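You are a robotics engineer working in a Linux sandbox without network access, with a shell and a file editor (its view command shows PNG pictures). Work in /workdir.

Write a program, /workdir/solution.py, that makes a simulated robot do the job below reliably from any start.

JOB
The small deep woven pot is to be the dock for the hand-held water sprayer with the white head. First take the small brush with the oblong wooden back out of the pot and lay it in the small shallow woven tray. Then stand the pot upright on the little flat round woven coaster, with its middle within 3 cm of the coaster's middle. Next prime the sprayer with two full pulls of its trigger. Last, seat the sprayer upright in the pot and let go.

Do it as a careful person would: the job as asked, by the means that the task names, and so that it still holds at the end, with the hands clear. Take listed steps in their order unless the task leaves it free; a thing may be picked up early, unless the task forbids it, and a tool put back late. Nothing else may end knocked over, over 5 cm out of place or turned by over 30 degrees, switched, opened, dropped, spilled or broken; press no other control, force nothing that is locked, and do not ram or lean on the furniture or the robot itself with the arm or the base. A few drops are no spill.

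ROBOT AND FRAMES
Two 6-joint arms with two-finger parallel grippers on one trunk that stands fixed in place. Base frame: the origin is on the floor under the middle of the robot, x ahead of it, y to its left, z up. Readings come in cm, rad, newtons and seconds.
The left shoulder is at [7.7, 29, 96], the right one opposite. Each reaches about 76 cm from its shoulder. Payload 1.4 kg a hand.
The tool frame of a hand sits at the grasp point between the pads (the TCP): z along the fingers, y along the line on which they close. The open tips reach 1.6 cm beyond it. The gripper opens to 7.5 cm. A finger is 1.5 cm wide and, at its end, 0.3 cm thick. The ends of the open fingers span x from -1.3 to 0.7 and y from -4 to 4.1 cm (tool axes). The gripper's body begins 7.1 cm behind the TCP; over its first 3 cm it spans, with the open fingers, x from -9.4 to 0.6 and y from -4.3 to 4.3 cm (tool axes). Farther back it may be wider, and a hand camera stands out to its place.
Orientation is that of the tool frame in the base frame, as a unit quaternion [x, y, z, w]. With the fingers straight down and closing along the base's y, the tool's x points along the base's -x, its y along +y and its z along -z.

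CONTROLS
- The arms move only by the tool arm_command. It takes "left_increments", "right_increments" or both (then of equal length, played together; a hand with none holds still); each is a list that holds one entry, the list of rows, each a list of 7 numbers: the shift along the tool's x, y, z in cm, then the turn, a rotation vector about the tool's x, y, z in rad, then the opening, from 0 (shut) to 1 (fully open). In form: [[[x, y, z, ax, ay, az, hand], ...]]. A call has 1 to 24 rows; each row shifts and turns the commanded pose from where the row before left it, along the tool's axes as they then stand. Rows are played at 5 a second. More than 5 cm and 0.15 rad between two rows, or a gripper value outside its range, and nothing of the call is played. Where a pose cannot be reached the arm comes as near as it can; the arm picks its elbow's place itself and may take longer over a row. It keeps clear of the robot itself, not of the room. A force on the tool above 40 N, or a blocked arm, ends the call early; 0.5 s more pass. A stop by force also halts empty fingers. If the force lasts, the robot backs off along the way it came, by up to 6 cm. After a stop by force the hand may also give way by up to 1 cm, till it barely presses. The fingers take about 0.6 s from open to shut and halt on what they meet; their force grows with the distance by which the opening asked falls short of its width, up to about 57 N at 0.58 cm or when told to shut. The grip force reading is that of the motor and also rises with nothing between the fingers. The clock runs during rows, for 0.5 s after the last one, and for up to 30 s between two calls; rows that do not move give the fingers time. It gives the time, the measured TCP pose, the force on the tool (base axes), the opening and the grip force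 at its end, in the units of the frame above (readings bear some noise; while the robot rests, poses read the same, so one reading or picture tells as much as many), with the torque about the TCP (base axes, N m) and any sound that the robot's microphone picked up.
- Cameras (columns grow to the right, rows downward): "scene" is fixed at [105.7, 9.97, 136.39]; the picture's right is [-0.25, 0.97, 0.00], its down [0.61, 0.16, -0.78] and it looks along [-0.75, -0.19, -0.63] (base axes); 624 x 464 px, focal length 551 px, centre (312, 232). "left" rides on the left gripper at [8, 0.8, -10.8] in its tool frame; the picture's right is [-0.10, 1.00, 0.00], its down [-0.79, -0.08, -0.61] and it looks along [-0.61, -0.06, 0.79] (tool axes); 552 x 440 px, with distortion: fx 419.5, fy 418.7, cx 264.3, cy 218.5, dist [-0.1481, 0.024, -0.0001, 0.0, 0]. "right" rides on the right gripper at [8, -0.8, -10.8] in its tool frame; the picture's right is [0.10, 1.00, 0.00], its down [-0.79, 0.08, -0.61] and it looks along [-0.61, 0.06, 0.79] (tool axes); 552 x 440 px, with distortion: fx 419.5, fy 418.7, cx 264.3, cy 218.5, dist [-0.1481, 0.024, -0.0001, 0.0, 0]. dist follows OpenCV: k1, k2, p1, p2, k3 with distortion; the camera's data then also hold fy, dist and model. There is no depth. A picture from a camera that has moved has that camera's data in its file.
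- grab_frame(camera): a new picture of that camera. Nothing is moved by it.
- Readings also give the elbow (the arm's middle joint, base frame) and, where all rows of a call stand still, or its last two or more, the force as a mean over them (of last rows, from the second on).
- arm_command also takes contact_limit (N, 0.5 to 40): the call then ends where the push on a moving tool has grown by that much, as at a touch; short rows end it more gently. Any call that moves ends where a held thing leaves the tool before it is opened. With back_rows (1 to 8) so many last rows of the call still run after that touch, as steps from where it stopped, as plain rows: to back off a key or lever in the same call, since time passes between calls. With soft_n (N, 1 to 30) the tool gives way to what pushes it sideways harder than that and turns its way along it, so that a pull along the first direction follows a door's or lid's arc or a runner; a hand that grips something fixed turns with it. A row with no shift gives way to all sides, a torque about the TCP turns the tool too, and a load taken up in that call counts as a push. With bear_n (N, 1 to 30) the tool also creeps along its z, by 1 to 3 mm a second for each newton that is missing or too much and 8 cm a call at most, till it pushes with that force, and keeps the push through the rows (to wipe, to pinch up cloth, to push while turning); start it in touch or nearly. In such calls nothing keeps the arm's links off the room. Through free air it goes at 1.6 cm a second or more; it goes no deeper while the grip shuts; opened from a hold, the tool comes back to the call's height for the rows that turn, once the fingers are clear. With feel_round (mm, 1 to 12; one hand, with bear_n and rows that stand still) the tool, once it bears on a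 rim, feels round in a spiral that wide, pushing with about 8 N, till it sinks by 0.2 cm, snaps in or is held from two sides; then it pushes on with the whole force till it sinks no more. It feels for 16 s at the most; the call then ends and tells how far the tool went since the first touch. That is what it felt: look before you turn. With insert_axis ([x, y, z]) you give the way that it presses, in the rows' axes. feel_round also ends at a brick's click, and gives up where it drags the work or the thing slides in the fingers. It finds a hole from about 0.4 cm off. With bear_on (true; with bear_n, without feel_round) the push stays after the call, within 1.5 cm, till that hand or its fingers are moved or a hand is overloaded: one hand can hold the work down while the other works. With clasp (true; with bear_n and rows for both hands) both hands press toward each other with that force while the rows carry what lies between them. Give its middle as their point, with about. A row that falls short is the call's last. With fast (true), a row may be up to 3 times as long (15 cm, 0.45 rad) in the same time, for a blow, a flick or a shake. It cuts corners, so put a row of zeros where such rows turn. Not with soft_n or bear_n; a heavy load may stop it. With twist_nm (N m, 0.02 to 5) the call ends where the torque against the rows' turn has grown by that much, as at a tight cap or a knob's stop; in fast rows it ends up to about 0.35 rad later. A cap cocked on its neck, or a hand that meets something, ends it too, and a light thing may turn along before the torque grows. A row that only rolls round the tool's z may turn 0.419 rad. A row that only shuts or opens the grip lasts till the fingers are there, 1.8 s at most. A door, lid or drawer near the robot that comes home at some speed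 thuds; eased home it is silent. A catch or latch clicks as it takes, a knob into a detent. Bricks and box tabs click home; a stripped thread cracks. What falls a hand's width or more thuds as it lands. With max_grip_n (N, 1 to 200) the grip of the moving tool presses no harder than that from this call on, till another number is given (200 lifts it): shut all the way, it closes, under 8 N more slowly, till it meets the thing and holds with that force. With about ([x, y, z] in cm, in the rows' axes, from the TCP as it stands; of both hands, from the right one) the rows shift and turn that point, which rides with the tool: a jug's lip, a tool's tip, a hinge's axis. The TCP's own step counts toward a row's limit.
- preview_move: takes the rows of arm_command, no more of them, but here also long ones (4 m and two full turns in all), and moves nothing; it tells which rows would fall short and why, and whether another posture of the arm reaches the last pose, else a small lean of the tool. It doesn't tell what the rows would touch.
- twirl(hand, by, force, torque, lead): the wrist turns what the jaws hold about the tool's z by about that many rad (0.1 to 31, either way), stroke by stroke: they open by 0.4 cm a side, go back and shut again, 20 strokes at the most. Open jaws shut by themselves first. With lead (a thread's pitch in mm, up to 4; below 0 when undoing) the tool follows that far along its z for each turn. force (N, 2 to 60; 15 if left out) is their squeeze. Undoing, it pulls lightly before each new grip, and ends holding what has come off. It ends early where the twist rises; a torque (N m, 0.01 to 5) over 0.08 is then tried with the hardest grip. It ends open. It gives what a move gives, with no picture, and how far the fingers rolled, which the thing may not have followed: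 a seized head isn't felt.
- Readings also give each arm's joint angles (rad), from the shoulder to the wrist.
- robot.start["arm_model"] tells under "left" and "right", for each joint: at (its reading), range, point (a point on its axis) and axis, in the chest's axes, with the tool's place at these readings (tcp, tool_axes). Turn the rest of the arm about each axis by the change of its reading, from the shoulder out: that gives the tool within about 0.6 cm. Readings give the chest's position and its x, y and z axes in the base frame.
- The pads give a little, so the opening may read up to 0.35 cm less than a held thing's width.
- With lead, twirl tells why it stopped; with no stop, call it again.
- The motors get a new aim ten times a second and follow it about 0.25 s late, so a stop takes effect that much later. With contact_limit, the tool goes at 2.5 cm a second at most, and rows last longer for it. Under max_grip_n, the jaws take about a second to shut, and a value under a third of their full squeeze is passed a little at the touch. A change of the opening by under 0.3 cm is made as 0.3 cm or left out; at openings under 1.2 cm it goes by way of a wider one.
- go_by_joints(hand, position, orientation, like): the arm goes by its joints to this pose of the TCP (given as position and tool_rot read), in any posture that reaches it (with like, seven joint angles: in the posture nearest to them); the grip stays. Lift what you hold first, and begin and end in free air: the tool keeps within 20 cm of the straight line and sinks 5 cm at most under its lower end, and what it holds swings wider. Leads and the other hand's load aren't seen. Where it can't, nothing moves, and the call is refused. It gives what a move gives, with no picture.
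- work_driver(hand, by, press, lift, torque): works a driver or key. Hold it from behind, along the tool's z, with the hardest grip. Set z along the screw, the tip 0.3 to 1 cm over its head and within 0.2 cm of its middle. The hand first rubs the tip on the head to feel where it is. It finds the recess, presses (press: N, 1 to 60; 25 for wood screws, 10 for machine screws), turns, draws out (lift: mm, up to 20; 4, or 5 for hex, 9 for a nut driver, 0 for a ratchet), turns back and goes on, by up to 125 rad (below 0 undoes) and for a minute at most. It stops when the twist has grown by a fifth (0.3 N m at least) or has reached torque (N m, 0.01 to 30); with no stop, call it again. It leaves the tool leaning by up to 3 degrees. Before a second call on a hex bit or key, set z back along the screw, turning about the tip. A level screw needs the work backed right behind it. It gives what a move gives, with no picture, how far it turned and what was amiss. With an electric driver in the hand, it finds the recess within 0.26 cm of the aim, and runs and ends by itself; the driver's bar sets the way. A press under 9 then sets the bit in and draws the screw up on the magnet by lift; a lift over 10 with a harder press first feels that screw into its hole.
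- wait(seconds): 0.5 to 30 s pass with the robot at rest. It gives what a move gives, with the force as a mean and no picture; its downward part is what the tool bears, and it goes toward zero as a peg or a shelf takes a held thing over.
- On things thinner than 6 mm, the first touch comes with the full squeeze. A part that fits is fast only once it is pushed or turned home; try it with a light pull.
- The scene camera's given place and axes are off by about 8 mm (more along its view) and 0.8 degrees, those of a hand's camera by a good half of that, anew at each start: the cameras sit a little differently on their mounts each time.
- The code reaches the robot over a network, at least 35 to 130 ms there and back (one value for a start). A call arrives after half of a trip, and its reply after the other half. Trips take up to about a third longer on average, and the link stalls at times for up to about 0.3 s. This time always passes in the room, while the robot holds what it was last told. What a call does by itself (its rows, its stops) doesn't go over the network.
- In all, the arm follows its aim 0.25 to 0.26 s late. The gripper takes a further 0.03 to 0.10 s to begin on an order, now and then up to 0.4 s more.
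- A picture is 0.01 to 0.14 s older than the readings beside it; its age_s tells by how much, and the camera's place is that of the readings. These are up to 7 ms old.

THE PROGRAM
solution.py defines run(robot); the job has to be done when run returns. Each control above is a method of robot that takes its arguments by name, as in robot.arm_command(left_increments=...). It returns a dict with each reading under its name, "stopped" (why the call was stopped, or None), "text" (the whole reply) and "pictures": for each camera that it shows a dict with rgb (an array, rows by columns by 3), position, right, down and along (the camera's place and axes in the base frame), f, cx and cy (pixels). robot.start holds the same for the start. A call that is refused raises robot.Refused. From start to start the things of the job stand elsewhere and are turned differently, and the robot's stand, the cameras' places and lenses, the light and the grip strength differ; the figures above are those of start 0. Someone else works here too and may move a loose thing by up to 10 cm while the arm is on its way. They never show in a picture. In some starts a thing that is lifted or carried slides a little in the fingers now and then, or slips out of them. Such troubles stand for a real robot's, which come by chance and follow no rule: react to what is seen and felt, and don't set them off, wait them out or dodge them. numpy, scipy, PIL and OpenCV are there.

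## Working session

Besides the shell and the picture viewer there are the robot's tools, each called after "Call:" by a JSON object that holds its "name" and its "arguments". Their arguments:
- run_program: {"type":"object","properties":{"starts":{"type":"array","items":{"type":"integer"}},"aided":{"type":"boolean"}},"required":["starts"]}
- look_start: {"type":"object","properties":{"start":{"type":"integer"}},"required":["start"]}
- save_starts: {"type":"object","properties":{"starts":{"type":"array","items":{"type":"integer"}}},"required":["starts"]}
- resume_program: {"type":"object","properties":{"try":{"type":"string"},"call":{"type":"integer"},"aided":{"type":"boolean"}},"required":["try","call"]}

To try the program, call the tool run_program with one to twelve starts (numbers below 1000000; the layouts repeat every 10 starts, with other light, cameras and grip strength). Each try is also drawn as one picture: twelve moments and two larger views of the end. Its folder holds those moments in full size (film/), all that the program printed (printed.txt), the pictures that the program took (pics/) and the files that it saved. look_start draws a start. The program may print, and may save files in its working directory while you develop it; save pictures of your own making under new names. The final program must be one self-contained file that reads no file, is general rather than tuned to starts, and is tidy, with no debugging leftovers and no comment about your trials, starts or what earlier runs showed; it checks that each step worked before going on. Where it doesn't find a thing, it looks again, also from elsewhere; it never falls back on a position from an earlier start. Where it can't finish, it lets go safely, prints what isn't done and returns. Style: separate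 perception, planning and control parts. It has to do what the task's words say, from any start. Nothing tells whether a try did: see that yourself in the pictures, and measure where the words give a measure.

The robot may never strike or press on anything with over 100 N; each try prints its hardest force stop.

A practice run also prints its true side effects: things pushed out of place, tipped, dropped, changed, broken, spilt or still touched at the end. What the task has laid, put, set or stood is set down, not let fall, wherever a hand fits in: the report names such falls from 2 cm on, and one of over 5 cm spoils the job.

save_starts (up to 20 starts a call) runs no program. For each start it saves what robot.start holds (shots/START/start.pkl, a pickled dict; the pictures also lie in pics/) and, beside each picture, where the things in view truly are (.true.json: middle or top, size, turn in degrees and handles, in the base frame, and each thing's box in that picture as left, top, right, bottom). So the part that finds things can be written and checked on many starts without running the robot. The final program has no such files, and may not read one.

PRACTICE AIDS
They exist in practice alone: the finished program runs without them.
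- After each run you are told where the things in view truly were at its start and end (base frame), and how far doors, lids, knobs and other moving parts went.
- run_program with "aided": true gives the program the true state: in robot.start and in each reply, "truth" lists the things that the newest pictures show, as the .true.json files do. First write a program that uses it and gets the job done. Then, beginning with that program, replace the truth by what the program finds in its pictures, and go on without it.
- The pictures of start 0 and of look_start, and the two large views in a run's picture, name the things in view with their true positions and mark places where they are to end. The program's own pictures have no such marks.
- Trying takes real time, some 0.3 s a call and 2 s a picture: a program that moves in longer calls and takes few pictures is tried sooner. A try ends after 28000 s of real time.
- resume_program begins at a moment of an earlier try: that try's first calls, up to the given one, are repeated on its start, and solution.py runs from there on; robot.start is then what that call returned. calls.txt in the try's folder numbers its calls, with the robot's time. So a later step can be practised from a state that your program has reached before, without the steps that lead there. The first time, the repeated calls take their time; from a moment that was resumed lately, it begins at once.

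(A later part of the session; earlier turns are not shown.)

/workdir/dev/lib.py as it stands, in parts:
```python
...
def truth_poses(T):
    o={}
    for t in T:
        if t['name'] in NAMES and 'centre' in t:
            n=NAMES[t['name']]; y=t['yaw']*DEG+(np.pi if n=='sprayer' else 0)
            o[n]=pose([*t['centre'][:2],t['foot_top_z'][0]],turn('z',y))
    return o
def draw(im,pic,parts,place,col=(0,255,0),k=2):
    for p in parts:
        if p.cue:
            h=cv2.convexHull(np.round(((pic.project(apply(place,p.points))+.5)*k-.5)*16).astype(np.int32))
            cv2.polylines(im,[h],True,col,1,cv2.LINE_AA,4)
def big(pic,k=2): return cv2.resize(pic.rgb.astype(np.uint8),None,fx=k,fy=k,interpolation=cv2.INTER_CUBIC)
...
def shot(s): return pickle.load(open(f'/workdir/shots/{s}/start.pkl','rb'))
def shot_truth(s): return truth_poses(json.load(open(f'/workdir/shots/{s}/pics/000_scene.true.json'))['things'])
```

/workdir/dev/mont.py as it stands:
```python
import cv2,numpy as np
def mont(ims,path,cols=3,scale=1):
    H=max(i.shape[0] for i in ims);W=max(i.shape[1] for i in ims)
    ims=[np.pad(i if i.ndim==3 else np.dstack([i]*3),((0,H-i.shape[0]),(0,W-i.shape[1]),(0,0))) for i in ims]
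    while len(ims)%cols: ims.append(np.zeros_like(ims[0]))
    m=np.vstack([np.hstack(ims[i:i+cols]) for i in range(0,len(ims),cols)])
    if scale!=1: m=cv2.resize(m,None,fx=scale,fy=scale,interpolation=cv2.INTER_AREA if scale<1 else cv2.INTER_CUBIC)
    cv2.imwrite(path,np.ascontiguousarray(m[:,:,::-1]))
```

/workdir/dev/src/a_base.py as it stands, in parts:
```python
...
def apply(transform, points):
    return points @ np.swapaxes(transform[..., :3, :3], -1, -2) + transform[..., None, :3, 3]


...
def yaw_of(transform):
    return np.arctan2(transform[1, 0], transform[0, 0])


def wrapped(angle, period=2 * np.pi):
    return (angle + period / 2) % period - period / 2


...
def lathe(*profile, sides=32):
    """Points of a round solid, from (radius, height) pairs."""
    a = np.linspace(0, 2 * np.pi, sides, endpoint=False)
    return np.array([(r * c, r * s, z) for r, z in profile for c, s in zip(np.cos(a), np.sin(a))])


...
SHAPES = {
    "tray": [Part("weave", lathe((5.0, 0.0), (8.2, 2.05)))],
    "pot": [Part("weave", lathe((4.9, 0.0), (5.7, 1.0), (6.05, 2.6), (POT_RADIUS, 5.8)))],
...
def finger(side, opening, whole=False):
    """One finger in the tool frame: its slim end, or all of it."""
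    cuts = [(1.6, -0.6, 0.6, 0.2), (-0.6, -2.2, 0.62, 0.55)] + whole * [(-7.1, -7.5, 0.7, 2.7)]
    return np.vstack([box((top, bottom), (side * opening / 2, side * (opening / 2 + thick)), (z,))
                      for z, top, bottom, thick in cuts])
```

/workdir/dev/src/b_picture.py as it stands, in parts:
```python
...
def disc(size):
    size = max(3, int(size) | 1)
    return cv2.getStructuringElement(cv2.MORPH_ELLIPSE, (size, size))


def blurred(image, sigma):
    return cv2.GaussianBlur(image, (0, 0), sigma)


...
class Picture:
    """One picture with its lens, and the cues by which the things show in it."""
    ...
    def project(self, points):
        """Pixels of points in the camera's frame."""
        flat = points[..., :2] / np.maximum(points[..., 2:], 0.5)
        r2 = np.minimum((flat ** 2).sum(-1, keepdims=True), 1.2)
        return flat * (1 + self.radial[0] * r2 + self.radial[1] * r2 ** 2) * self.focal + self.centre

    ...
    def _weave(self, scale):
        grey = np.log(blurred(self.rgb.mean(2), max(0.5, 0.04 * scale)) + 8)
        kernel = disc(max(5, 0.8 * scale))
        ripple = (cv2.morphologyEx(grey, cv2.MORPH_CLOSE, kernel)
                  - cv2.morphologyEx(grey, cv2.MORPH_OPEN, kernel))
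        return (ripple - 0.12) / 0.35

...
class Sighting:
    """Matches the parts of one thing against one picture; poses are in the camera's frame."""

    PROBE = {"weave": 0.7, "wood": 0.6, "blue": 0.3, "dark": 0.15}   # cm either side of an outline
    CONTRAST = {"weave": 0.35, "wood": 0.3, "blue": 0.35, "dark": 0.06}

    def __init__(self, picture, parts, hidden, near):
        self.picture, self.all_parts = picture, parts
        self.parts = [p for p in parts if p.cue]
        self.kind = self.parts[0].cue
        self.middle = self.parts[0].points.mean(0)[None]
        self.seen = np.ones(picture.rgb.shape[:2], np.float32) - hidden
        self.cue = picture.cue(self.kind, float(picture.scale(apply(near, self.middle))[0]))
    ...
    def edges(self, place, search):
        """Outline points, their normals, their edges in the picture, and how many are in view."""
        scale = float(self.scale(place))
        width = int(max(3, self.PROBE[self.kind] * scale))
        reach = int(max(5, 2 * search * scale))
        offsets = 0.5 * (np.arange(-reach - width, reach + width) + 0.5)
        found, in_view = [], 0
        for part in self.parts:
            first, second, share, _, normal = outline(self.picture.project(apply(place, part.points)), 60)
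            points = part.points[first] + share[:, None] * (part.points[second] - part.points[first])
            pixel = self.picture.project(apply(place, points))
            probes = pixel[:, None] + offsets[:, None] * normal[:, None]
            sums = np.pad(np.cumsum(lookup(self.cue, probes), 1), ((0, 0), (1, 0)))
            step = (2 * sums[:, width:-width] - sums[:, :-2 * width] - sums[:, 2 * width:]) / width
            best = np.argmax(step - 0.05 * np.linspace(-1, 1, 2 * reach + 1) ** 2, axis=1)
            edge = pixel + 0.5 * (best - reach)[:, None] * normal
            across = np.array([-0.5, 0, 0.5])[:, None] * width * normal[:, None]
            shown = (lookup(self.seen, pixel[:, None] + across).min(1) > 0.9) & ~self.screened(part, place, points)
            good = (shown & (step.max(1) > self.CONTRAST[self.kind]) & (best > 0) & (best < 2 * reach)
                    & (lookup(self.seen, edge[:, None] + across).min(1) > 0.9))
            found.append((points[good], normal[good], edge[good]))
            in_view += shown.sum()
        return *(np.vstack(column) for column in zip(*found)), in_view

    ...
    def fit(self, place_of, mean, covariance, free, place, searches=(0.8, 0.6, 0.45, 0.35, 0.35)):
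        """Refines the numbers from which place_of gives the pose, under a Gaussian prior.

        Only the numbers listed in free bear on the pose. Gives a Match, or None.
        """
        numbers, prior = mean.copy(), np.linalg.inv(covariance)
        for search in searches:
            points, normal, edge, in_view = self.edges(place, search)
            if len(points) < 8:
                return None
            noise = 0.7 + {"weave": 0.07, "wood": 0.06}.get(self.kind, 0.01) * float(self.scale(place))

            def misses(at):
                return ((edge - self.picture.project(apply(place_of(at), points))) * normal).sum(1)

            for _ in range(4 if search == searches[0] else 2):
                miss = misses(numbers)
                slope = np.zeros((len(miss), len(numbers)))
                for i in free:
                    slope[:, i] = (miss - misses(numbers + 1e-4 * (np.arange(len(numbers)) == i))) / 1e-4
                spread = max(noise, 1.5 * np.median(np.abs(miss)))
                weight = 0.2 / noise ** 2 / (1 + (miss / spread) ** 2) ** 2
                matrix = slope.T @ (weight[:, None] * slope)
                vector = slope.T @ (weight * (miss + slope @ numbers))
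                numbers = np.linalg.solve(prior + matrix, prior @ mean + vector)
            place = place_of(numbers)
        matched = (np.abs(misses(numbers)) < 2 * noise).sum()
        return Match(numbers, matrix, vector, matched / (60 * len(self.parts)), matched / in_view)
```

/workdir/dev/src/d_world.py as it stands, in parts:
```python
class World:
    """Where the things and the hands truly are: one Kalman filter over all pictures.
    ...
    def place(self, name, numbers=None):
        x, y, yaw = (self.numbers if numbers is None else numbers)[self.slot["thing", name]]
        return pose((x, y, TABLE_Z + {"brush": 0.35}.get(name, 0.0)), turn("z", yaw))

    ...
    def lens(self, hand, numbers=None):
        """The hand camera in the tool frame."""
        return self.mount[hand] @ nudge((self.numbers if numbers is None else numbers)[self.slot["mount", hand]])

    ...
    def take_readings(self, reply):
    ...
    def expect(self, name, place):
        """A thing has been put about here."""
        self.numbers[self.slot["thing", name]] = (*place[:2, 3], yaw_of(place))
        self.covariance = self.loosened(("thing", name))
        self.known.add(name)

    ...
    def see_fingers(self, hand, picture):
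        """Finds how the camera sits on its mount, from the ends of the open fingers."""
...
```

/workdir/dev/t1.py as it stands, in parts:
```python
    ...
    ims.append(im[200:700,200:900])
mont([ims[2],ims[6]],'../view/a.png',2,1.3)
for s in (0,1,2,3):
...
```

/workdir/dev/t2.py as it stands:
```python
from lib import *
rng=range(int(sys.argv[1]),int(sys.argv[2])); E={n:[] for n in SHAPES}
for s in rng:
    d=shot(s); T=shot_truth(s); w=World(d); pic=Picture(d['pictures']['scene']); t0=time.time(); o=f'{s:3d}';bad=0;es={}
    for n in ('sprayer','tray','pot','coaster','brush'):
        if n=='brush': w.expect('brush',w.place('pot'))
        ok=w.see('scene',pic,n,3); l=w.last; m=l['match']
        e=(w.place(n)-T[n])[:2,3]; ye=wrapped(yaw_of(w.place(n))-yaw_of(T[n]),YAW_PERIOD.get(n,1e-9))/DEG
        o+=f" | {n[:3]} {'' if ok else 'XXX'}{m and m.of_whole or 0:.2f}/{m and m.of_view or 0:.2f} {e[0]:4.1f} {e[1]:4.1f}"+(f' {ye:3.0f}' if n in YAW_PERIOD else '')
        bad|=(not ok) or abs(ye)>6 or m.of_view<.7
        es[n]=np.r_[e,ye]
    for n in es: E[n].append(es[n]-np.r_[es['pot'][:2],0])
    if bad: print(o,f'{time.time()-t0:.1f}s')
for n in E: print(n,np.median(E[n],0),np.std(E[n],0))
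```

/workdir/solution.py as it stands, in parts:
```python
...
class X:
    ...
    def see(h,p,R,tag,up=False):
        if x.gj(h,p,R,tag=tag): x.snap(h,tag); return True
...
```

View /workdir/view/a.png

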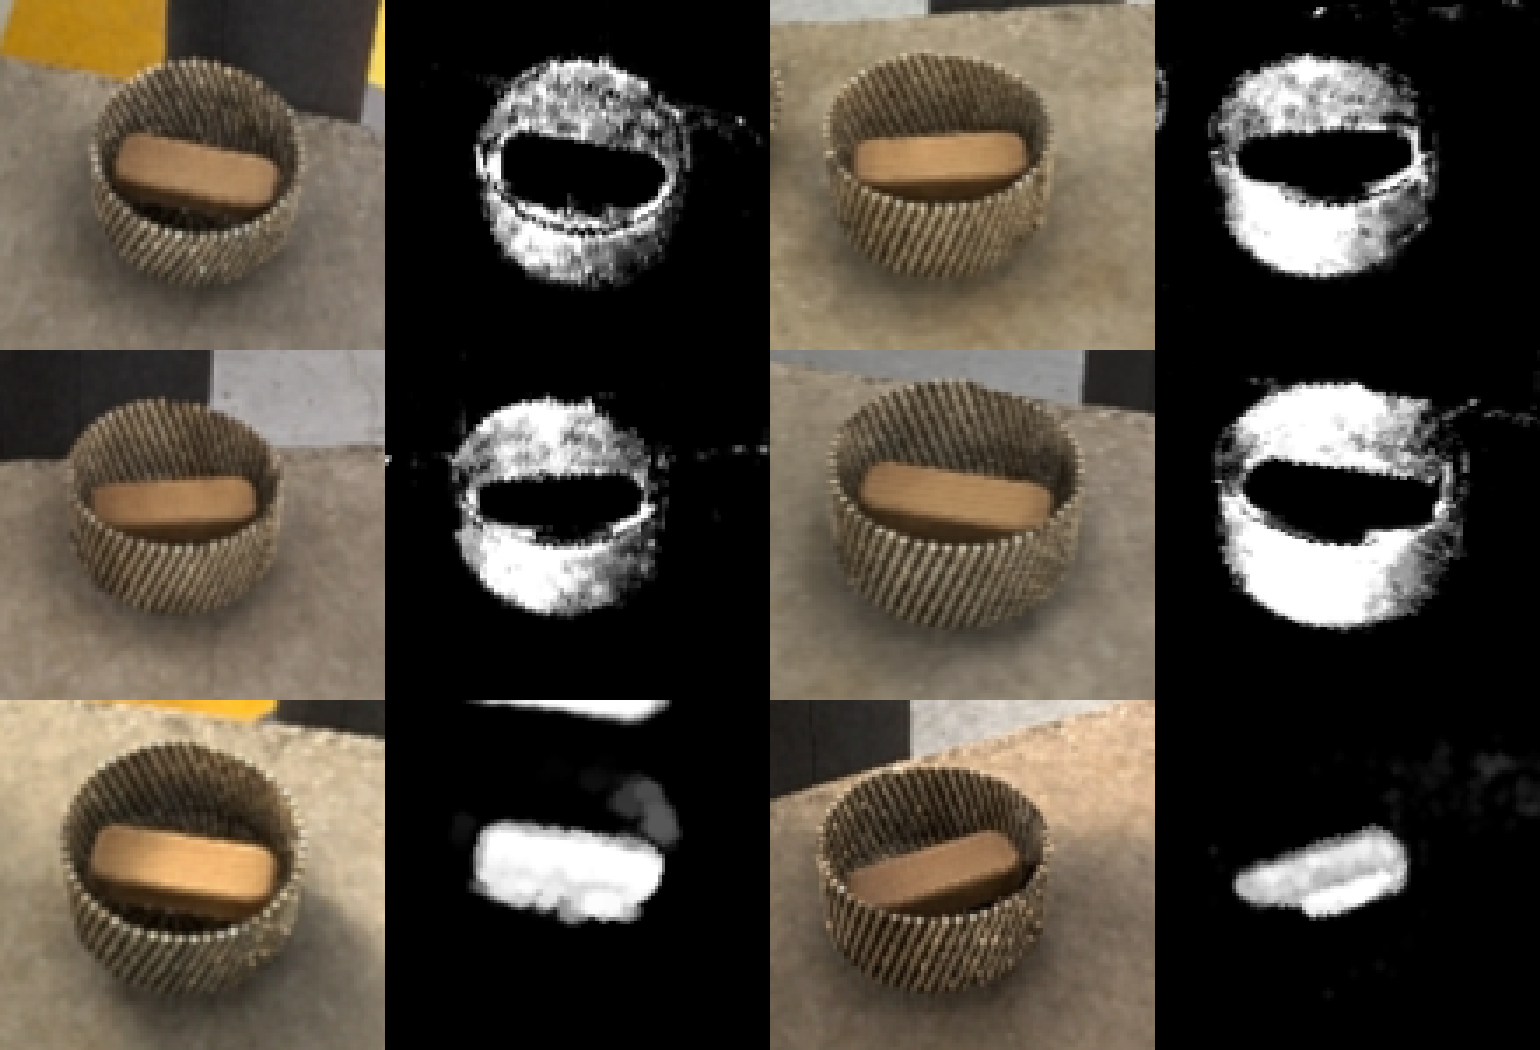

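```bash
cd /workdir/dev; cat > t4.py <<'E'
from lib import *
import lib
D=[(shot(s),shot_truth(s)) for s in (2,5,6,11,13,20,21,22,25,35,43,44,53,56,57)]
def mk(km,lo,rg,med):
    def _weave(self,scale):
        grey = np.log(blurred(self.rgb.mean(2), max(0.5, 0.04 * scale)) + 8)
        kernel = disc(max(km, 0.8 * scale))
        ripple = (cv2.morphologyEx(grey, cv2.MORPH_CLOSE, kernel)- cv2.morphologyEx(grey, cv2.MORPH_OPEN, kernel))
        if med: ripple=cv2.medianBlur(ripple,med)
        return (ripple-lo)/rg
    return _weave
for km,lo,rg,med in [(5,.12,.35,0),(5,.08,.25,0),(5,.08,.25,3),(5,.08,.15,5),(5,.1,.2,3),(7,.12,.35,0),(7,.1,.25,3),(7,.12,.2,3),(7,.1,.35,5)]:
    Picture._weave=mk(km,lo,rg,med); V=[];E=[]
    for d,T in D:
        w=World(d); pic=Picture(d['pictures']['scene']); v=[];e=[]
        for n in ('sprayer','tray','pot','coaster'):
            w.see('scene',pic,n); m=w.last['match']; v.append(m.of_view if m else 0); e.append((w.place(n)-T[n])[:2,3])
        V.append(v[1:]); E.append(np.array(e)-e[1])
    print(km,lo,rg,med,'min',np.min(V,0),'mean',np.mean(V,0),'pot-tray',np.median(E,0)[2],np.std(E,0)[2],'co',np.median(E,0)[3],np.std(E,0)[3])
E
python t4.py
```

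```text
5 0.12 0.35 0 min [0.75 0.5  0.93] mean [0.91 0.69 0.98] pot-tray [ 0.05 -0.03] [14.63  2.83] co [0.03 0.14] [0.45 0.42]
5 0.08 0.25 0 min [0.52 0.58 0.22] mean [0.88 0.74 0.95] pot-tray [ 0.03 -0.11] [14.49  7.68] co [-0.11  0.17] [22.95  8.35]
5 0.08 0.25 3 min [0.52 0.57 0.22] mean [0.87 0.7  0.95] pot-tray [ 0.04 -0.1 ] [14.49  7.69] co [-0.23  0.15] [22.95  8.34]
5 0.08 0.15 5 min [0.43 0.57 0.25] mean [0.83 0.74 0.95] pot-tray [-0.15 -0.08] [14.46  7.69] co [-0.26  0.06] [23.01  8.3 ]
5 0.1 0.2 3 min [0.5  0.58 0.25] mean [0.89 0.73 0.95] pot-tray [ 0.09 -0.09] [14.5   7.68] co [-0.27  0.13] [22.95  8.34]
7 0.12 0.35 0 min [0.63 0.58 0.95] mean [0.88 0.7  0.99] pot-tray [ 0.05 -0.03] [0.29 0.31] co [0.09 0.24] [0.45 0.41]
7 0.1 0.25 3 min [0.53 0.57 0.95] mean [0.79 0.71 1.  ] pot-tray [ 0.15 -0.05] [14.45  7.69] co [0.13 0.2 ] [14.59  7.69]
7 0.12 0.2 3 min [0.55 0.62 0.95] mean [0.8  0.72 1.  ] pot-tray [ 0.14 -0.03] [0.37 0.25] co [0.17 0.26] [0.65 0.49]
7 0.1 0.35 5 min [0.7  0.47 0.95] mean [0.85 0.63 0.99] pot-tray [-0.17 -0.06] [20.14  3.56] co [-0.06  0.12] [0.46 0.38]
```

```bash
cd /workdir/dev; python - <<'E'
p='src/b_picture.py'; s=open(p).read()
s=s.replace("disc(max(5, 0.8 * scale))","disc(max(7, 0.8 * scale))")
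open(p,'w').write(s)
E
cat > t3.py <<'E'
from lib import *
ims=[]
for s,n in [(11,'pot'),(44,'pot'),(21,'pot'),(53,'pot'),(5,'tray'),(35,'tray')]:
    d=shot(s); T=shot_truth(s); pic=Picture(d['pictures']['scene']); w=World(d)
    for k in ('sprayer','tray','pot'):
        w.see('scene',pic,k)
        if k==n: break
    pl=w.last['place']; si=Sighting(pic,SHAPES[n],np.zeros(pic.rgb.shape[:2]),pl)
    c=np.round(pic.project(apply(pl,si.middle))[0]).astype(int)
    pts,nr,ed,iv=si.edges(pl,.35)
    for im in (pic.rgb,np.dstack([si.cue*255]*3)):
        im=cv2.resize(im.astype(np.uint8),None,fx=4,fy=4,interpolation=cv2.INTER_NEAREST); draw(im,pic,SHAPES[n],pl,k=4)
        for e in ed: cv2.circle(im,tuple(np.round((e+.5)*4).astype(int).tolist()),2,(255,0,0),-1)
        ims.append(cv2.getRectSubPix(im,(400,360),(c[0]*4.,c[1]*4.)))
    print(w.last['match'].of_view,len(ed))
mont(ims,'../view/a.png',4)
E
python t3.py
```

```text
0.5833333333333334 37
0.6 37
0.6666666666666666 39
0.6 36
0.6333333333333333 37
0.85 51
```

View /workdir/view/a.png

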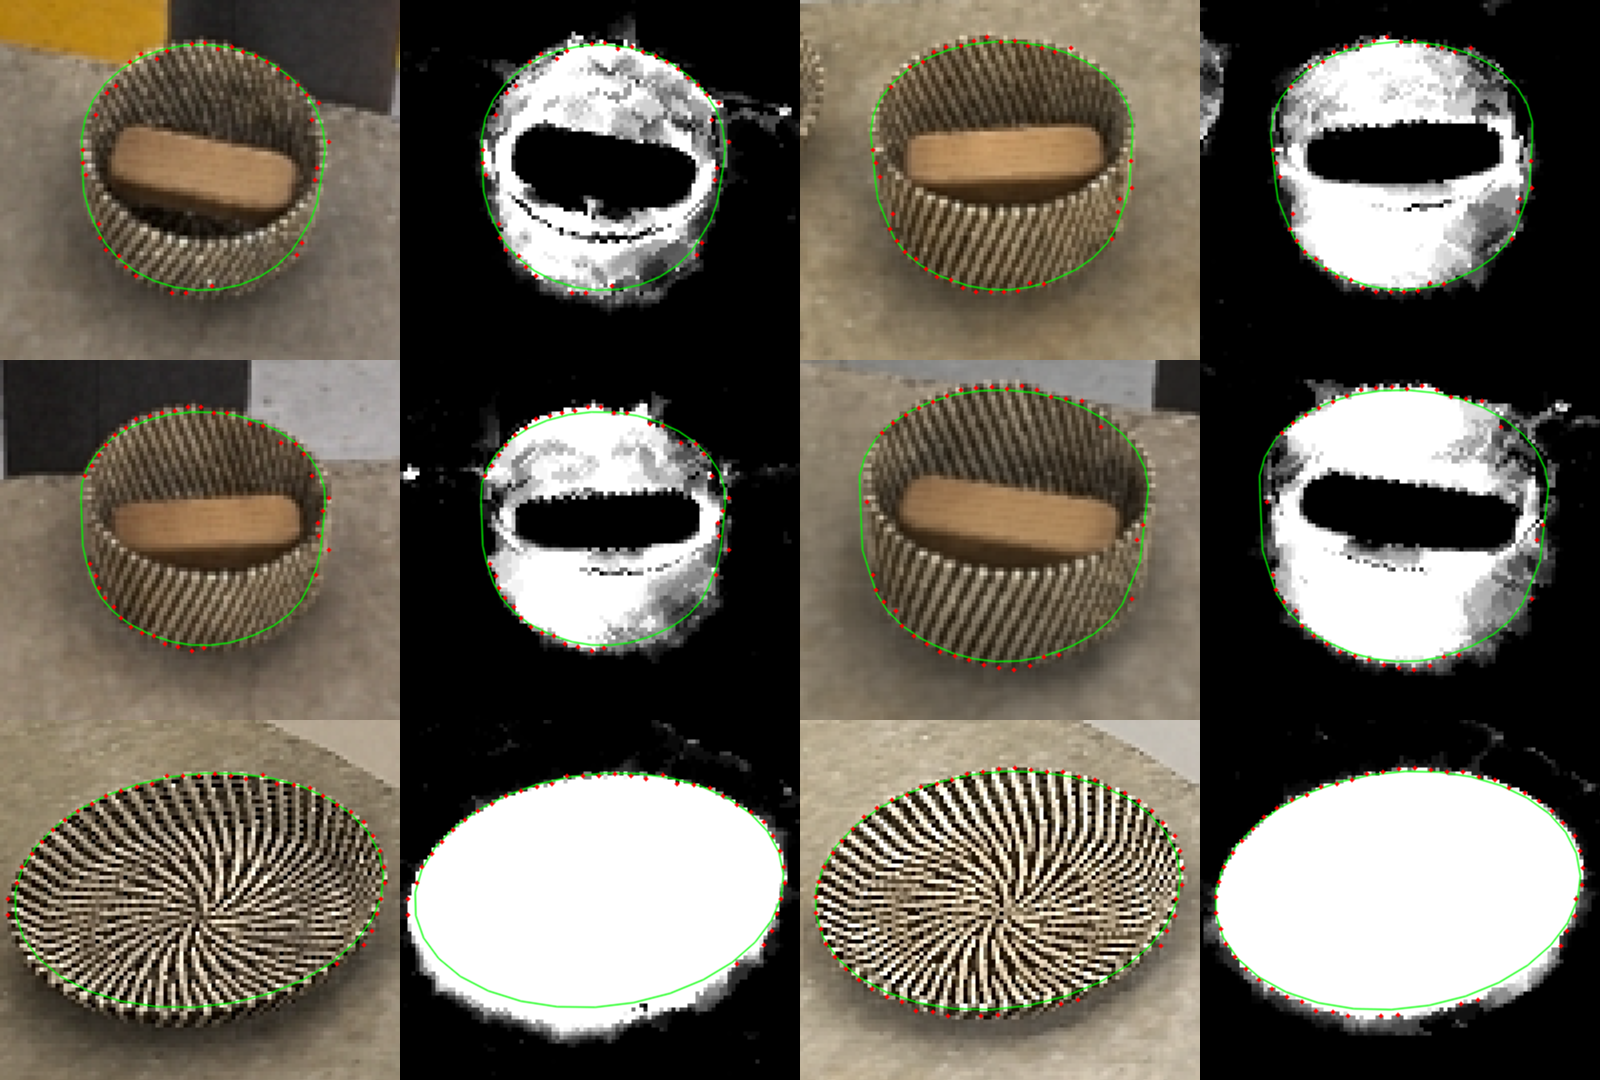

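```bash
cd /workdir/dev; python - <<'E'
p='src/b_picture.py'; s=open(p).read()
s=s.replace("reach = int(max(5, 2 * search * scale))","reach = int(max(5, 2 * search * scale * (1.7 if self.kind == \"weave\" else 1)))")
s=s.replace("(np.abs(misses(numbers)) < 2 * noise)","(np.abs(misses(numbers)) < 2.7 * noise)")
s=s.replace('"weave": 0.35, "wood"','"weave": 0.25, "wood"')
open(p,'w').write(s)
p='src/a_base.py'; s=open(p).read()
s=s.replace("lathe((5.0, 0.0), (8.2, 2.05))","lathe((6.8, 0.0), (7.8, 0.8), (8.25, 2.1))")
open(p,'w').write(s)
E
python t2.py 0 60; python - <<'E'
import pickle
for f in ('002_start0','003_start8','003_start13'):
    L=pickle.load(open(f'/workdir/runs/{f}/log.pkl','rb'))
    print(f,[(t,list(r.get('pictures',{}))) for t,r in L])
E
```

```text
  0 | spr 0.53/0.90 -1.7  0.4  -2 | tra 0.98/0.98 -2.1 -0.2 | pot 0.95/0.95 -1.3  0.1 | coa 1.00/1.00 -1.1  0.3 | bru 0.48/0.67 -2.2  0.1 -11 0.7s
 19 | spr 0.56/0.91 -1.7 -2.3  -1 | tra 0.98/0.98 -2.2 -3.6 | pot 0.95/0.95 -1.4 -2.9 | coa 1.00/1.00 -1.6 -2.6 | bru 0.47/0.65 -3.0 -2.7 -16 0.5s
 20 | spr 0.52/0.95  1.7 -0.3   0 | tra 1.00/1.00  1.7 -0.6 | pot 0.80/0.80  2.0 -0.5 | coa 1.00/1.00  2.1 -0.5 | bru 0.57/0.67  1.7 -0.4   2 0.9s
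 22 | spr 0.53/0.90 -0.8  0.5  -0 | tra 0.98/0.98 -1.1 -0.2 | pot 0.87/0.87 -0.4 -0.2 | coa 1.00/1.00 -0.3 -0.1 | bru 0.50/0.68 -1.2  0.2   2 0.5s
 26 | spr 0.55/0.94 -0.6  0.1   2 | tra 1.00/1.00 -0.2 -0.2 | pot 0.95/0.95 -0.0 -0.2 | coa 1.00/1.00 -0.2  0.1 | bru 0.50/0.70 -0.7 -0.3   4 0.7s
 38 | spr 0.54/0.95 -1.6 -0.3   1 | tra 0.97/0.97 -1.8 -1.2 | pot 0.87/0.90 -1.2 -0.5 | coa 1.00/1.00 -1.2 -0.6 | bru 0.52/0.67 -1.8 -0.8   2 0.5s
 40 | spr 0.55/0.94 -1.6  1.1  -0 | tra 0.98/0.98 -1.6  0.3 | pot 0.75/0.75 -1.0  0.6 | coa 1.00/1.00 -1.1  1.1 | bru 0.50/0.65 -1.9  0.8   1 0.8s
 43 | spr 0.36/0.64 -1.4 -0.8   1 | tra 0.97/0.97 -0.5 -1.0 | pot 0.82/0.82 -0.6 -1.1 | coa 1.00/1.00 -1.2 -0.4 | bru 0.57/0.79 -1.3 -0.7   8 0.5s
 44 | spr 0.53/0.89 -1.4 -0.7   0 | tra 0.92/0.92 -1.6 -1.3 | pot 0.82/0.82 -1.2 -1.2 | coa 1.00/1.00 -1.2 -0.8 | bru 0.62/0.79 -2.5 -1.0 -10 0.9s
 48 | spr 0.57/0.94 -0.5  0.0  -1 | tra 0.98/0.98 -1.2 -0.8 | pot 0.97/0.97 -0.2 -0.5 | coa 1.00/1.00 -0.5 -0.6 | bru 0.48/0.66 -1.5 -0.5  14 0.7s
 57 | spr 0.34/0.63  0.7  2.4  -4 | tra 0.97/0.97  1.0  1.7 | pot 0.83/0.83  0.7  1.6 | coa 1.00/1.00  1.2  2.3 | bru 0.65/0.95  1.2  2.1   3 0.5s
tray [-0.4  -0.04  0.  ] [0.34 0.29 0.  ]
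pot [ 0.  0. -0.] [0. 0. 0.]
coaster [-0.16  0.13 -0.  ] [0.29 0.31 0.  ]
brush [-0.51  0.1   1.61] [0.42 0.24 4.09]
sprayer [-0.47  0.31  0.04] [0.42 0.3  1.28]
002_start0 [('start', ['scene', 'right', 'left']), ('zero', []), ('zero', []), ('a', []), ('zero', []), ('b', []), ('snap', ['left']), ('c', []), ('snap', ['left']), ('d', []), ('snap', ['left']), ('snap', ['scene']), ('c', []), ('snap', ['left']), ('c', []), ('show', []), ('snap', ['scene']), ('snap', ['left']), ('show', []), ('snap', ['scene']), ('snap', ['left']), ('show', []), ('snap', ['scene']), ('snap', ['left']), ('show', []), ('snap', ['scene']), ('snap', ['left']), ('show', []), ('snap', ['scene']), ('snap', ['left'])]
003_start8 [('start', ['scene', 'right', 'left']), ('snap', ['scene']), ('pot', []), ('pot', ['right']), ('pot', []), ('pot', ['right']), ('pot', []), ('pot', ['right']), ('pot', []), ('pot', ['right']), ('gj', []), ('coaster', []), ('coaster', ['right']), ('coaster', []), ('coaster', ['right']), ('gj', []), ('tray', []), ('tray', ['right']), ('tray', []), ('tray', ['right']), ('spr', []), ('spr', ['right']), ('pot', []), ('pot', ['left']), ('pot', []), ('pot', ['left']), ('pot', []), ('pot', ['left']), ('pot', []), ('pot', ['left']), ('gj', []), ('gj', []), ('spr', []), ('spr', ['left']), ('spr', []), ('spr', ['left']), ('spr', []), ('spr', ['left']), ('gj', []), ('gj', [])]
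003_start13 [('start', ['scene', 'right', 'left']), ('snap', ['scene']), ('brushA', []), ('brushA', ['right']), ('brushA', []), ('brushA', ['right']), ('brushA', []), ('brushA', ['right']), ('pot', []), ('pot', ['right']), ('pot', []), ('pot', ['right']), ('pot', []), ('pot', ['right']), ('pot', []), ('pot', ['right']), ('gj', []), ('coaster', []), ('coaster', ['right']), ('coaster', []), ('coaster', ['right']), ('gj', []), ('tray', []), ('tray', ['right']), ('tray', []), ('tray', ['right']), ('gj', []), ('gj', []), ('spr', []), ('spr', ['right']), ('spr', []), ('spr', ['right']), ('spr', []), ('spr', ['right']), ('gj', []), ('pot', []), ('pot', ['left']), ('pot', []), ('pot', ['left']), ('pot', []), ('pot', ['left']), ('pot', []), ('pot', ['left']), ('gj', []), ('spr', []), ('spr', ['left']), ('spr', []), ('spr', ['left']), ('spr', []), ('spr', ['left']), ('gj', []), ('gj', [])]
```

```bash
cd /workdir/dev; cat > t5.py <<'E'
from lib import *
L=pickle.load(open(f'/workdir/runs/{sys.argv[1]}/log.pkl','rb')); d=L[0][1]; T=truth_poses(d['truth'])
w=World(d); pic=Picture(d['pictures']['scene']); ims=[]
for n in ('sprayer','tray','pot','coaster','brush'):
    if n=='brush': w.expect('brush',w.place('pot'))
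    w.see('scene',pic,n,3)
for h in HANDS:
    p=Picture(d['pictures'][h]); ok=w.see_fingers(h,p); m=w.last['match']; print(h,ok,m and m.of_view,w.numbers[w.slot['mount',h]])
    im=big(p,1); draw(im,p,[Part('dark',finger(s,7.5)) for s in (-1,1)],np.linalg.inv(w.lens(h)),k=1); ims.append(im)
for tag,r in L[1:]:
    if 'left_position' in r: w.take_readings(r)
    for cam,pd in r.get('pictures',{}).items():
        if cam=='scene': continue
        p=Picture(pd); im=big(p,1); o=f'{len(ims):2d} {cam[0]}'; t0=time.time()
        for n in ('sprayer','tray','pot','coaster','brush'):
            pl=np.linalg.inv(w.eye(cam,p,w.numbers))@w.place(n); c=apply(pl,SHAPES[n][0].points.mean(0)[None])[0]; px=p.project(c)
            if c[2]<5 or not(0<px[0]<552 and 0<px[1]<440): continue
            draw(im,p,SHAPES[n],pl,(255,0,0),1)
            ok=w.see(cam,p,n,5); m=w.last['match']; e=(w.place(n)-T[n])[:2,3]; ye=wrapped(yaw_of(w.place(n))-yaw_of(T[n]),YAW_PERIOD.get(n,1e-9))/DEG
            if m: draw(im,p,SHAPES[n],w.last['place'],(0,255,0) if ok else (255,0,255),1)
            o+=f" | {n[:3]} {'' if ok else 'XXX'}{m and m.of_whole or 0:.2f}/{m and m.of_view or 0:.2f} {e[0]:4.1f} {e[1]:4.1f}"+(f' {ye:3.0f}' if n in YAW_PERIOD else '')+(' chi %.0f/%.0f'%w.last['chi'] if 'chi' in w.last else '')
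        he=w.numbers[w.slot['bias',cam]]+w.numbers[w.slot['drift',cam]]
        print(o,np.round(he*[1,1,1,57,57,57],1),f'{time.time()-t0:.1f}s'); ims.append(im)
mont([cv2.resize(i,None,fx=.72,fy=.72,interpolation=cv2.INTER_AREA) for i in ims[:20]],'../view/a.png',5)
E
python t5.py 003_start13
```

```text
left True 0.7666666666666667 [-0.15 -0.02  0.59  0.   -0.   -0.  ]
right False 0.5277777777777778 [0. 0. 0. 0. 0. 0.]
 2 r | spr XXX0.00/0.00 -0.8 -0.3  -1 | pot 0.75/0.92 -0.1  1.6 chi 5/1 | bru 0.95/0.95 -0.1  2.2   2 chi 15/0 [ 0.3  0.1  0.1 -2.   1.3 -0.1] 0.3s
 3 r | pot 0.77/0.96 -0.3  1.7 chi 0/0 | bru 0.80/1.00 -0.3  1.9   2 chi 3/0 [ 0.2  0.  -0.  -3.1  1.6 -0.1] 0.2s
 4 r | spr XXX0.00/0.00 -0.5  1.7  -1 | pot 0.88/0.91 -0.4  1.7 chi 1/0 | bru 0.85/1.00 -0.4  1.9   3 chi 1/0 [ 0.3  0.1  0.  -3.6  2.  -0. ] 0.4s
 5 r | spr XXX0.11/0.22 -0.5  1.7  -1 | pot 0.55/0.73  0.7  1.8 chi 8/0 | coa 0.85/0.98  0.8  1.5 chi 5/0 | bru 0.55/0.69  0.6  1.8  -0 chi 0/0 [ 0.3 -0.4  0.1 -1.3  4.4  2.6] 0.6s
 6 r | spr XXX0.24/0.40  0.3  1.8   0 | pot XXX0.43/0.50  0.6  1.7 | coa 0.90/0.90  0.9  1.6 chi 6/1 | bru 0.48/0.76  0.6  1.6   1 chi 2/0 [ 0.8 -0.3  0.  -0.3  5.1  2. ] 0.6s
 7 r | spr XXX0.05/0.22  0.3  1.7   0 | pot 0.68/0.87 -0.1  1.1 chi 14/10 | coa XXX0.00/0.00  0.2  1.3 | bru XXX0.00/0.00  0.0  1.3   0 [ 1.1 -0.2  0.8 -0.   5.2  2.1] 0.5s
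 8 r | spr 0.53/0.96 -0.3  1.5   1 chi 5/3 | pot 0.60/0.75 -0.2  1.3 chi 8/1 | coa XXX0.00/0.00  0.2  1.5 | bru XXX0.00/0.00  0.1  1.3   1 [ 0.9 -0.6  0.8 -0.3  5.8  1.1] 0.4s
 9 r | spr 0.50/0.94 -0.1  1.5   2 chi 5/3 | coa 0.58/1.00  0.0  1.3 chi 4/0 [ 0.9 -0.   0.7 -0.4  5.1  0.8] 0.3s
10 r | coa 0.80/0.98  0.1  1.2 chi 1/0 [ 0.9  0.1  0.6 -0.4  5.3  0.9] 0.1s
11 r | tra 0.50/0.77 -0.4  0.8 chi 3/0 | coa 0.72/0.88 -0.2  1.1 chi 1/0 [ 0.3  0.1  0.  -0.4  4.1  1.4] 0.1s
12 r | tra 0.92/0.92 -0.2  0.6 chi 6/1 | coa 0.52/0.62 -0.2  1.0 chi 1/0 [ 1.   0.2 -0.  -0.1  4.6  1.6] 0.1s
13 r | spr 0.42/0.71 -0.3  1.6   2 chi 11/0 | coa 0.62/0.90 -0.3  1.3 chi 8/0 [ 0.7 -0.5 -0.   2.8  3.   0.7] 0.4s
14 r | spr 0.58/0.98 -0.3  1.5   2 chi 3/2 | coa 0.70/1.00 -0.3  1.3 chi 0/0 [ 0.6 -0.4  0.1  3.1  3.1  0.3] 0.3s
15 r | spr 0.58/0.99 -0.3  1.4   1 chi 4/1 | coa 0.77/1.00 -0.3  1.2 chi 0/0 [ 0.6 -0.2  0.1  3.   3.2  0.1] 0.5s
16 l | spr 0.46/0.98 -0.3  1.2   1 chi 4/1 | tra 0.47/1.00  0.1  0.3 chi 9/1 | pot 0.58/0.97 -0.5  0.9 chi 0/0 | coa 1.00/1.00 -0.1  0.8 chi 1/0 | bru 0.30/0.72 -0.1  0.7   1 chi 3/0 [ 0.7  1.1 -0.  -1.3  1.5 -2.3] 0.6s
17 l | spr 0.61/0.88 -0.4  0.8   1 chi 2/0 | tra 0.83/1.00  0.2  0.2 chi 4/0 | pot 0.77/0.88 -0.6  0.7 chi 1/0 | coa 1.00/1.00 -0.2  0.8 chi 0/1 | bru 0.33/0.95 -0.1  0.6   1 chi 1/0 [ 0.7  1.3  0.3 -2.   1.2 -1.6] 0.7s
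18 l | spr 0.59/0.95 -0.7  0.8  14 chi 25/0 | tra 0.65/1.00  0.2  0.3 chi 1/0 | pot 0.78/0.90 -0.6  0.7 chi 1/0 | coa 0.82/1.00 -0.3  0.8 chi 2/0 | bru 0.22/1.00 -0.1  0.6   2 chi 4/1 [ 0.7  1.3  0.5 -2.2  0.9 -0.9] 0.5s
19 l | spr XXX0.10/0.33 -0.6  0.8  13 | tra 0.60/0.95  0.2  0.3 chi 1/0 | pot 0.67/0.83 -0.7  0.5 chi 3/0 | coa 0.32/0.79 -0.4  0.8 chi 2/0 | bru XXX0.00/0.00 -0.1  0.6   2 [ 0.7  1.3  0.5 -2.2  1.1 -0.7] 0.5s
20 l | spr 0.30/0.99 -0.3  0.7   9 chi 9/0 [ 0.5  1.1  0.2 -1.9  1.4 -1.9] 0.2s
21 l | spr 0.44/0.97 -0.6  0.7   6 chi 11/1 [ 0.5  0.7  0.3 -2.4  1.2 -1.4] 0.2s
22 l | spr 0.36/0.97 -0.6  0.8   4 chi 4/1 [ 0.5  0.6  0.2 -2.5  1.  -0.9] 0.4s
```

View /workdir/view/a.png

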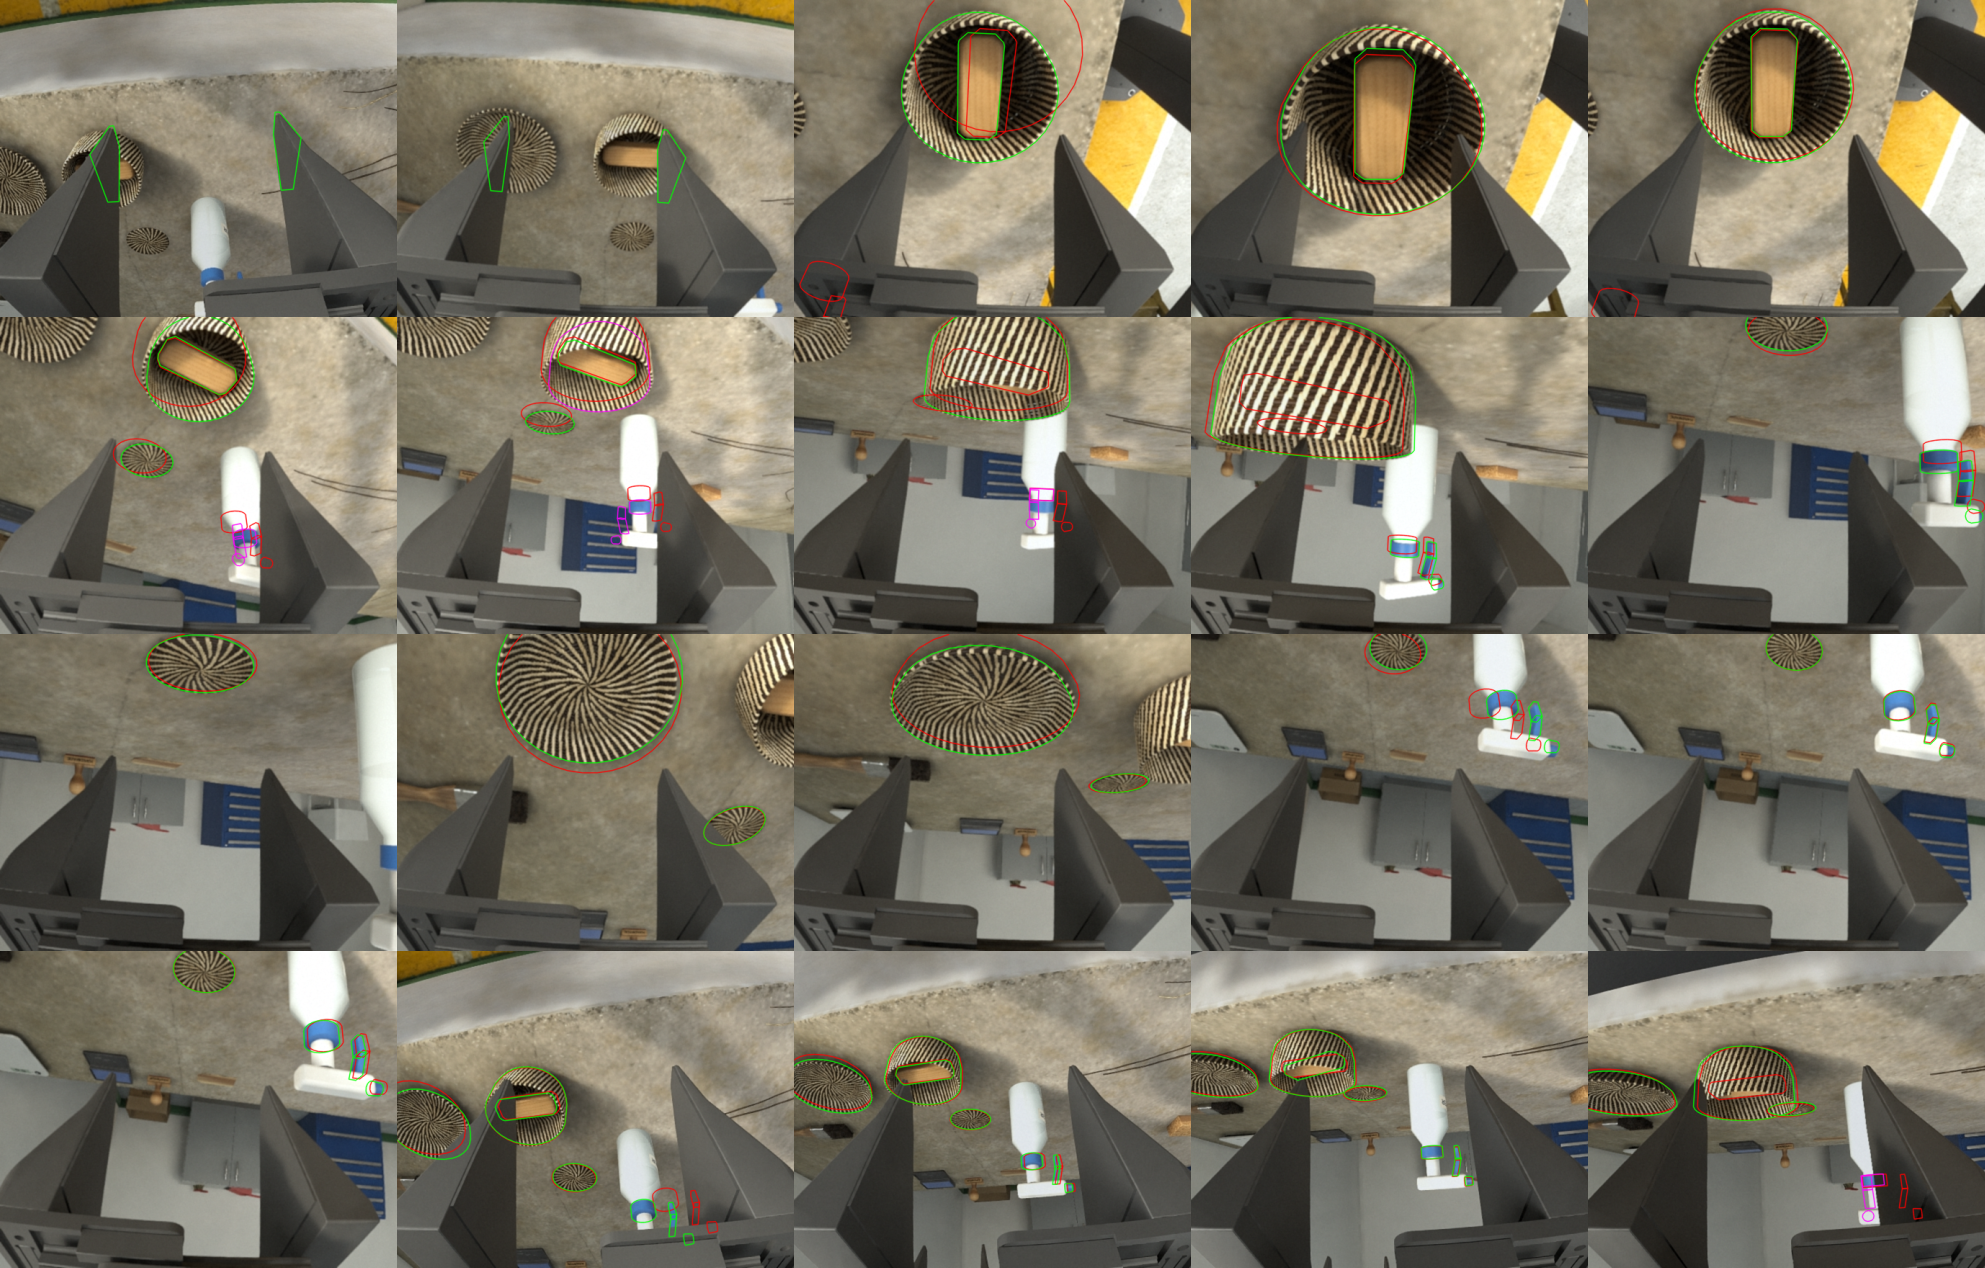

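```bash
cd /workdir/dev; cat > t6.py <<'E'
from lib import *
ims=[]
for run,idx in (('003_start13',(10,14)),('003_start9',(8,16)),('003_start24',(9,15))):
    L=pickle.load(open(f'/workdir/runs/{run}/log.pkl','rb')); d=L[0][1]
    P=[(c,p) for t,r in L[1:] for c,p in r.get('pictures',{}).items() if c!='scene']
    for i,(c,pd) in enumerate(P):
        w=World(d); p=Picture(pd); ok=w.see_fingers(c,p); m=w.last['match']
        if i%3==0: print(run,c,ok,m and round(m.of_view,2),w.numbers[w.slot['mount',c]]*[1,1,1,57,57,57])
        if i+2 in idx:
            im=big(p,2); draw(im,p,[Part('dark',finger(s,7.5,True)) for s in (-1,1)],np.linalg.inv(w.lens(c)),k=2,col=(255,0,0))
            draw(im,p,[Part('dark',finger(s,7.5)) for s in (-1,1)],np.linalg.inv(w.lens(c)),k=2); ims.append(im[280:760,140:940])
mont(ims,'../view/a.png',2)
E
python t6.py
```

```text
003_start13 right True 0.78 [-0.08 -0.17 -0.3   0.05 -0.01  0.01]
003_start13 right True 0.78 [-0.1  -0.15 -0.41  0.05 -0.02  0.03]
003_start13 right True 0.84 [-0.1  -0.15 -0.38  0.05 -0.01  0.01]
003_start13 right True 0.97 [-0.1  -0.13 -0.42  0.05 -0.03 -0.  ]
003_start13 right False None [0. 0. 0. 0. 0. 0.]
003_start13 left False 0.6 [0. 0. 0. 0. 0. 0.]
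003_start13 left True 0.93 [-0.14 -0.06  0.67  0.01 -0.03  0.02]
003_start9 right True 1.0 [ 0.68 -0.59 -0.74  0.16  0.19  0.05]
003_start9 right True 0.97 [ 0.68 -0.59 -0.74  0.15  0.19  0.04]
003_start9 right True 0.94 [ 0.68 -0.58 -0.74  0.15  0.18  0.03]
003_start9 right True 0.97 [ 0.68 -0.6  -0.73  0.16  0.18  0.01]
003_start9 left True 0.88 [ 0.36 -0.61  0.22  0.16  0.11  0.03]
003_start9 left False 0.64 [0. 0. 0. 0. 0. 0.]
003_start24 right True 0.97 [-0.57 -0.14 -0.68  0.05 -0.13  0.02]
003_start24 right True 0.97 [-0.58 -0.15 -0.66  0.05 -0.13  0.03]
003_start24 right True 0.97 [-0.58 -0.16 -0.66  0.05 -0.13  0.05]
003_start24 right True 0.88 [-0.58 -0.13 -0.7   0.04 -0.14  0.03]
003_start24 right True 0.81 [-0.56 -0.17 -0.66  0.05 -0.14  0.03]
003_start24 left True 0.91 [ 0.33 -0.26  0.46  0.07  0.1  -0.  ]
003_start24 left True 0.97 [ 0.33 -0.27  0.47  0.07  0.1   0.01]
```

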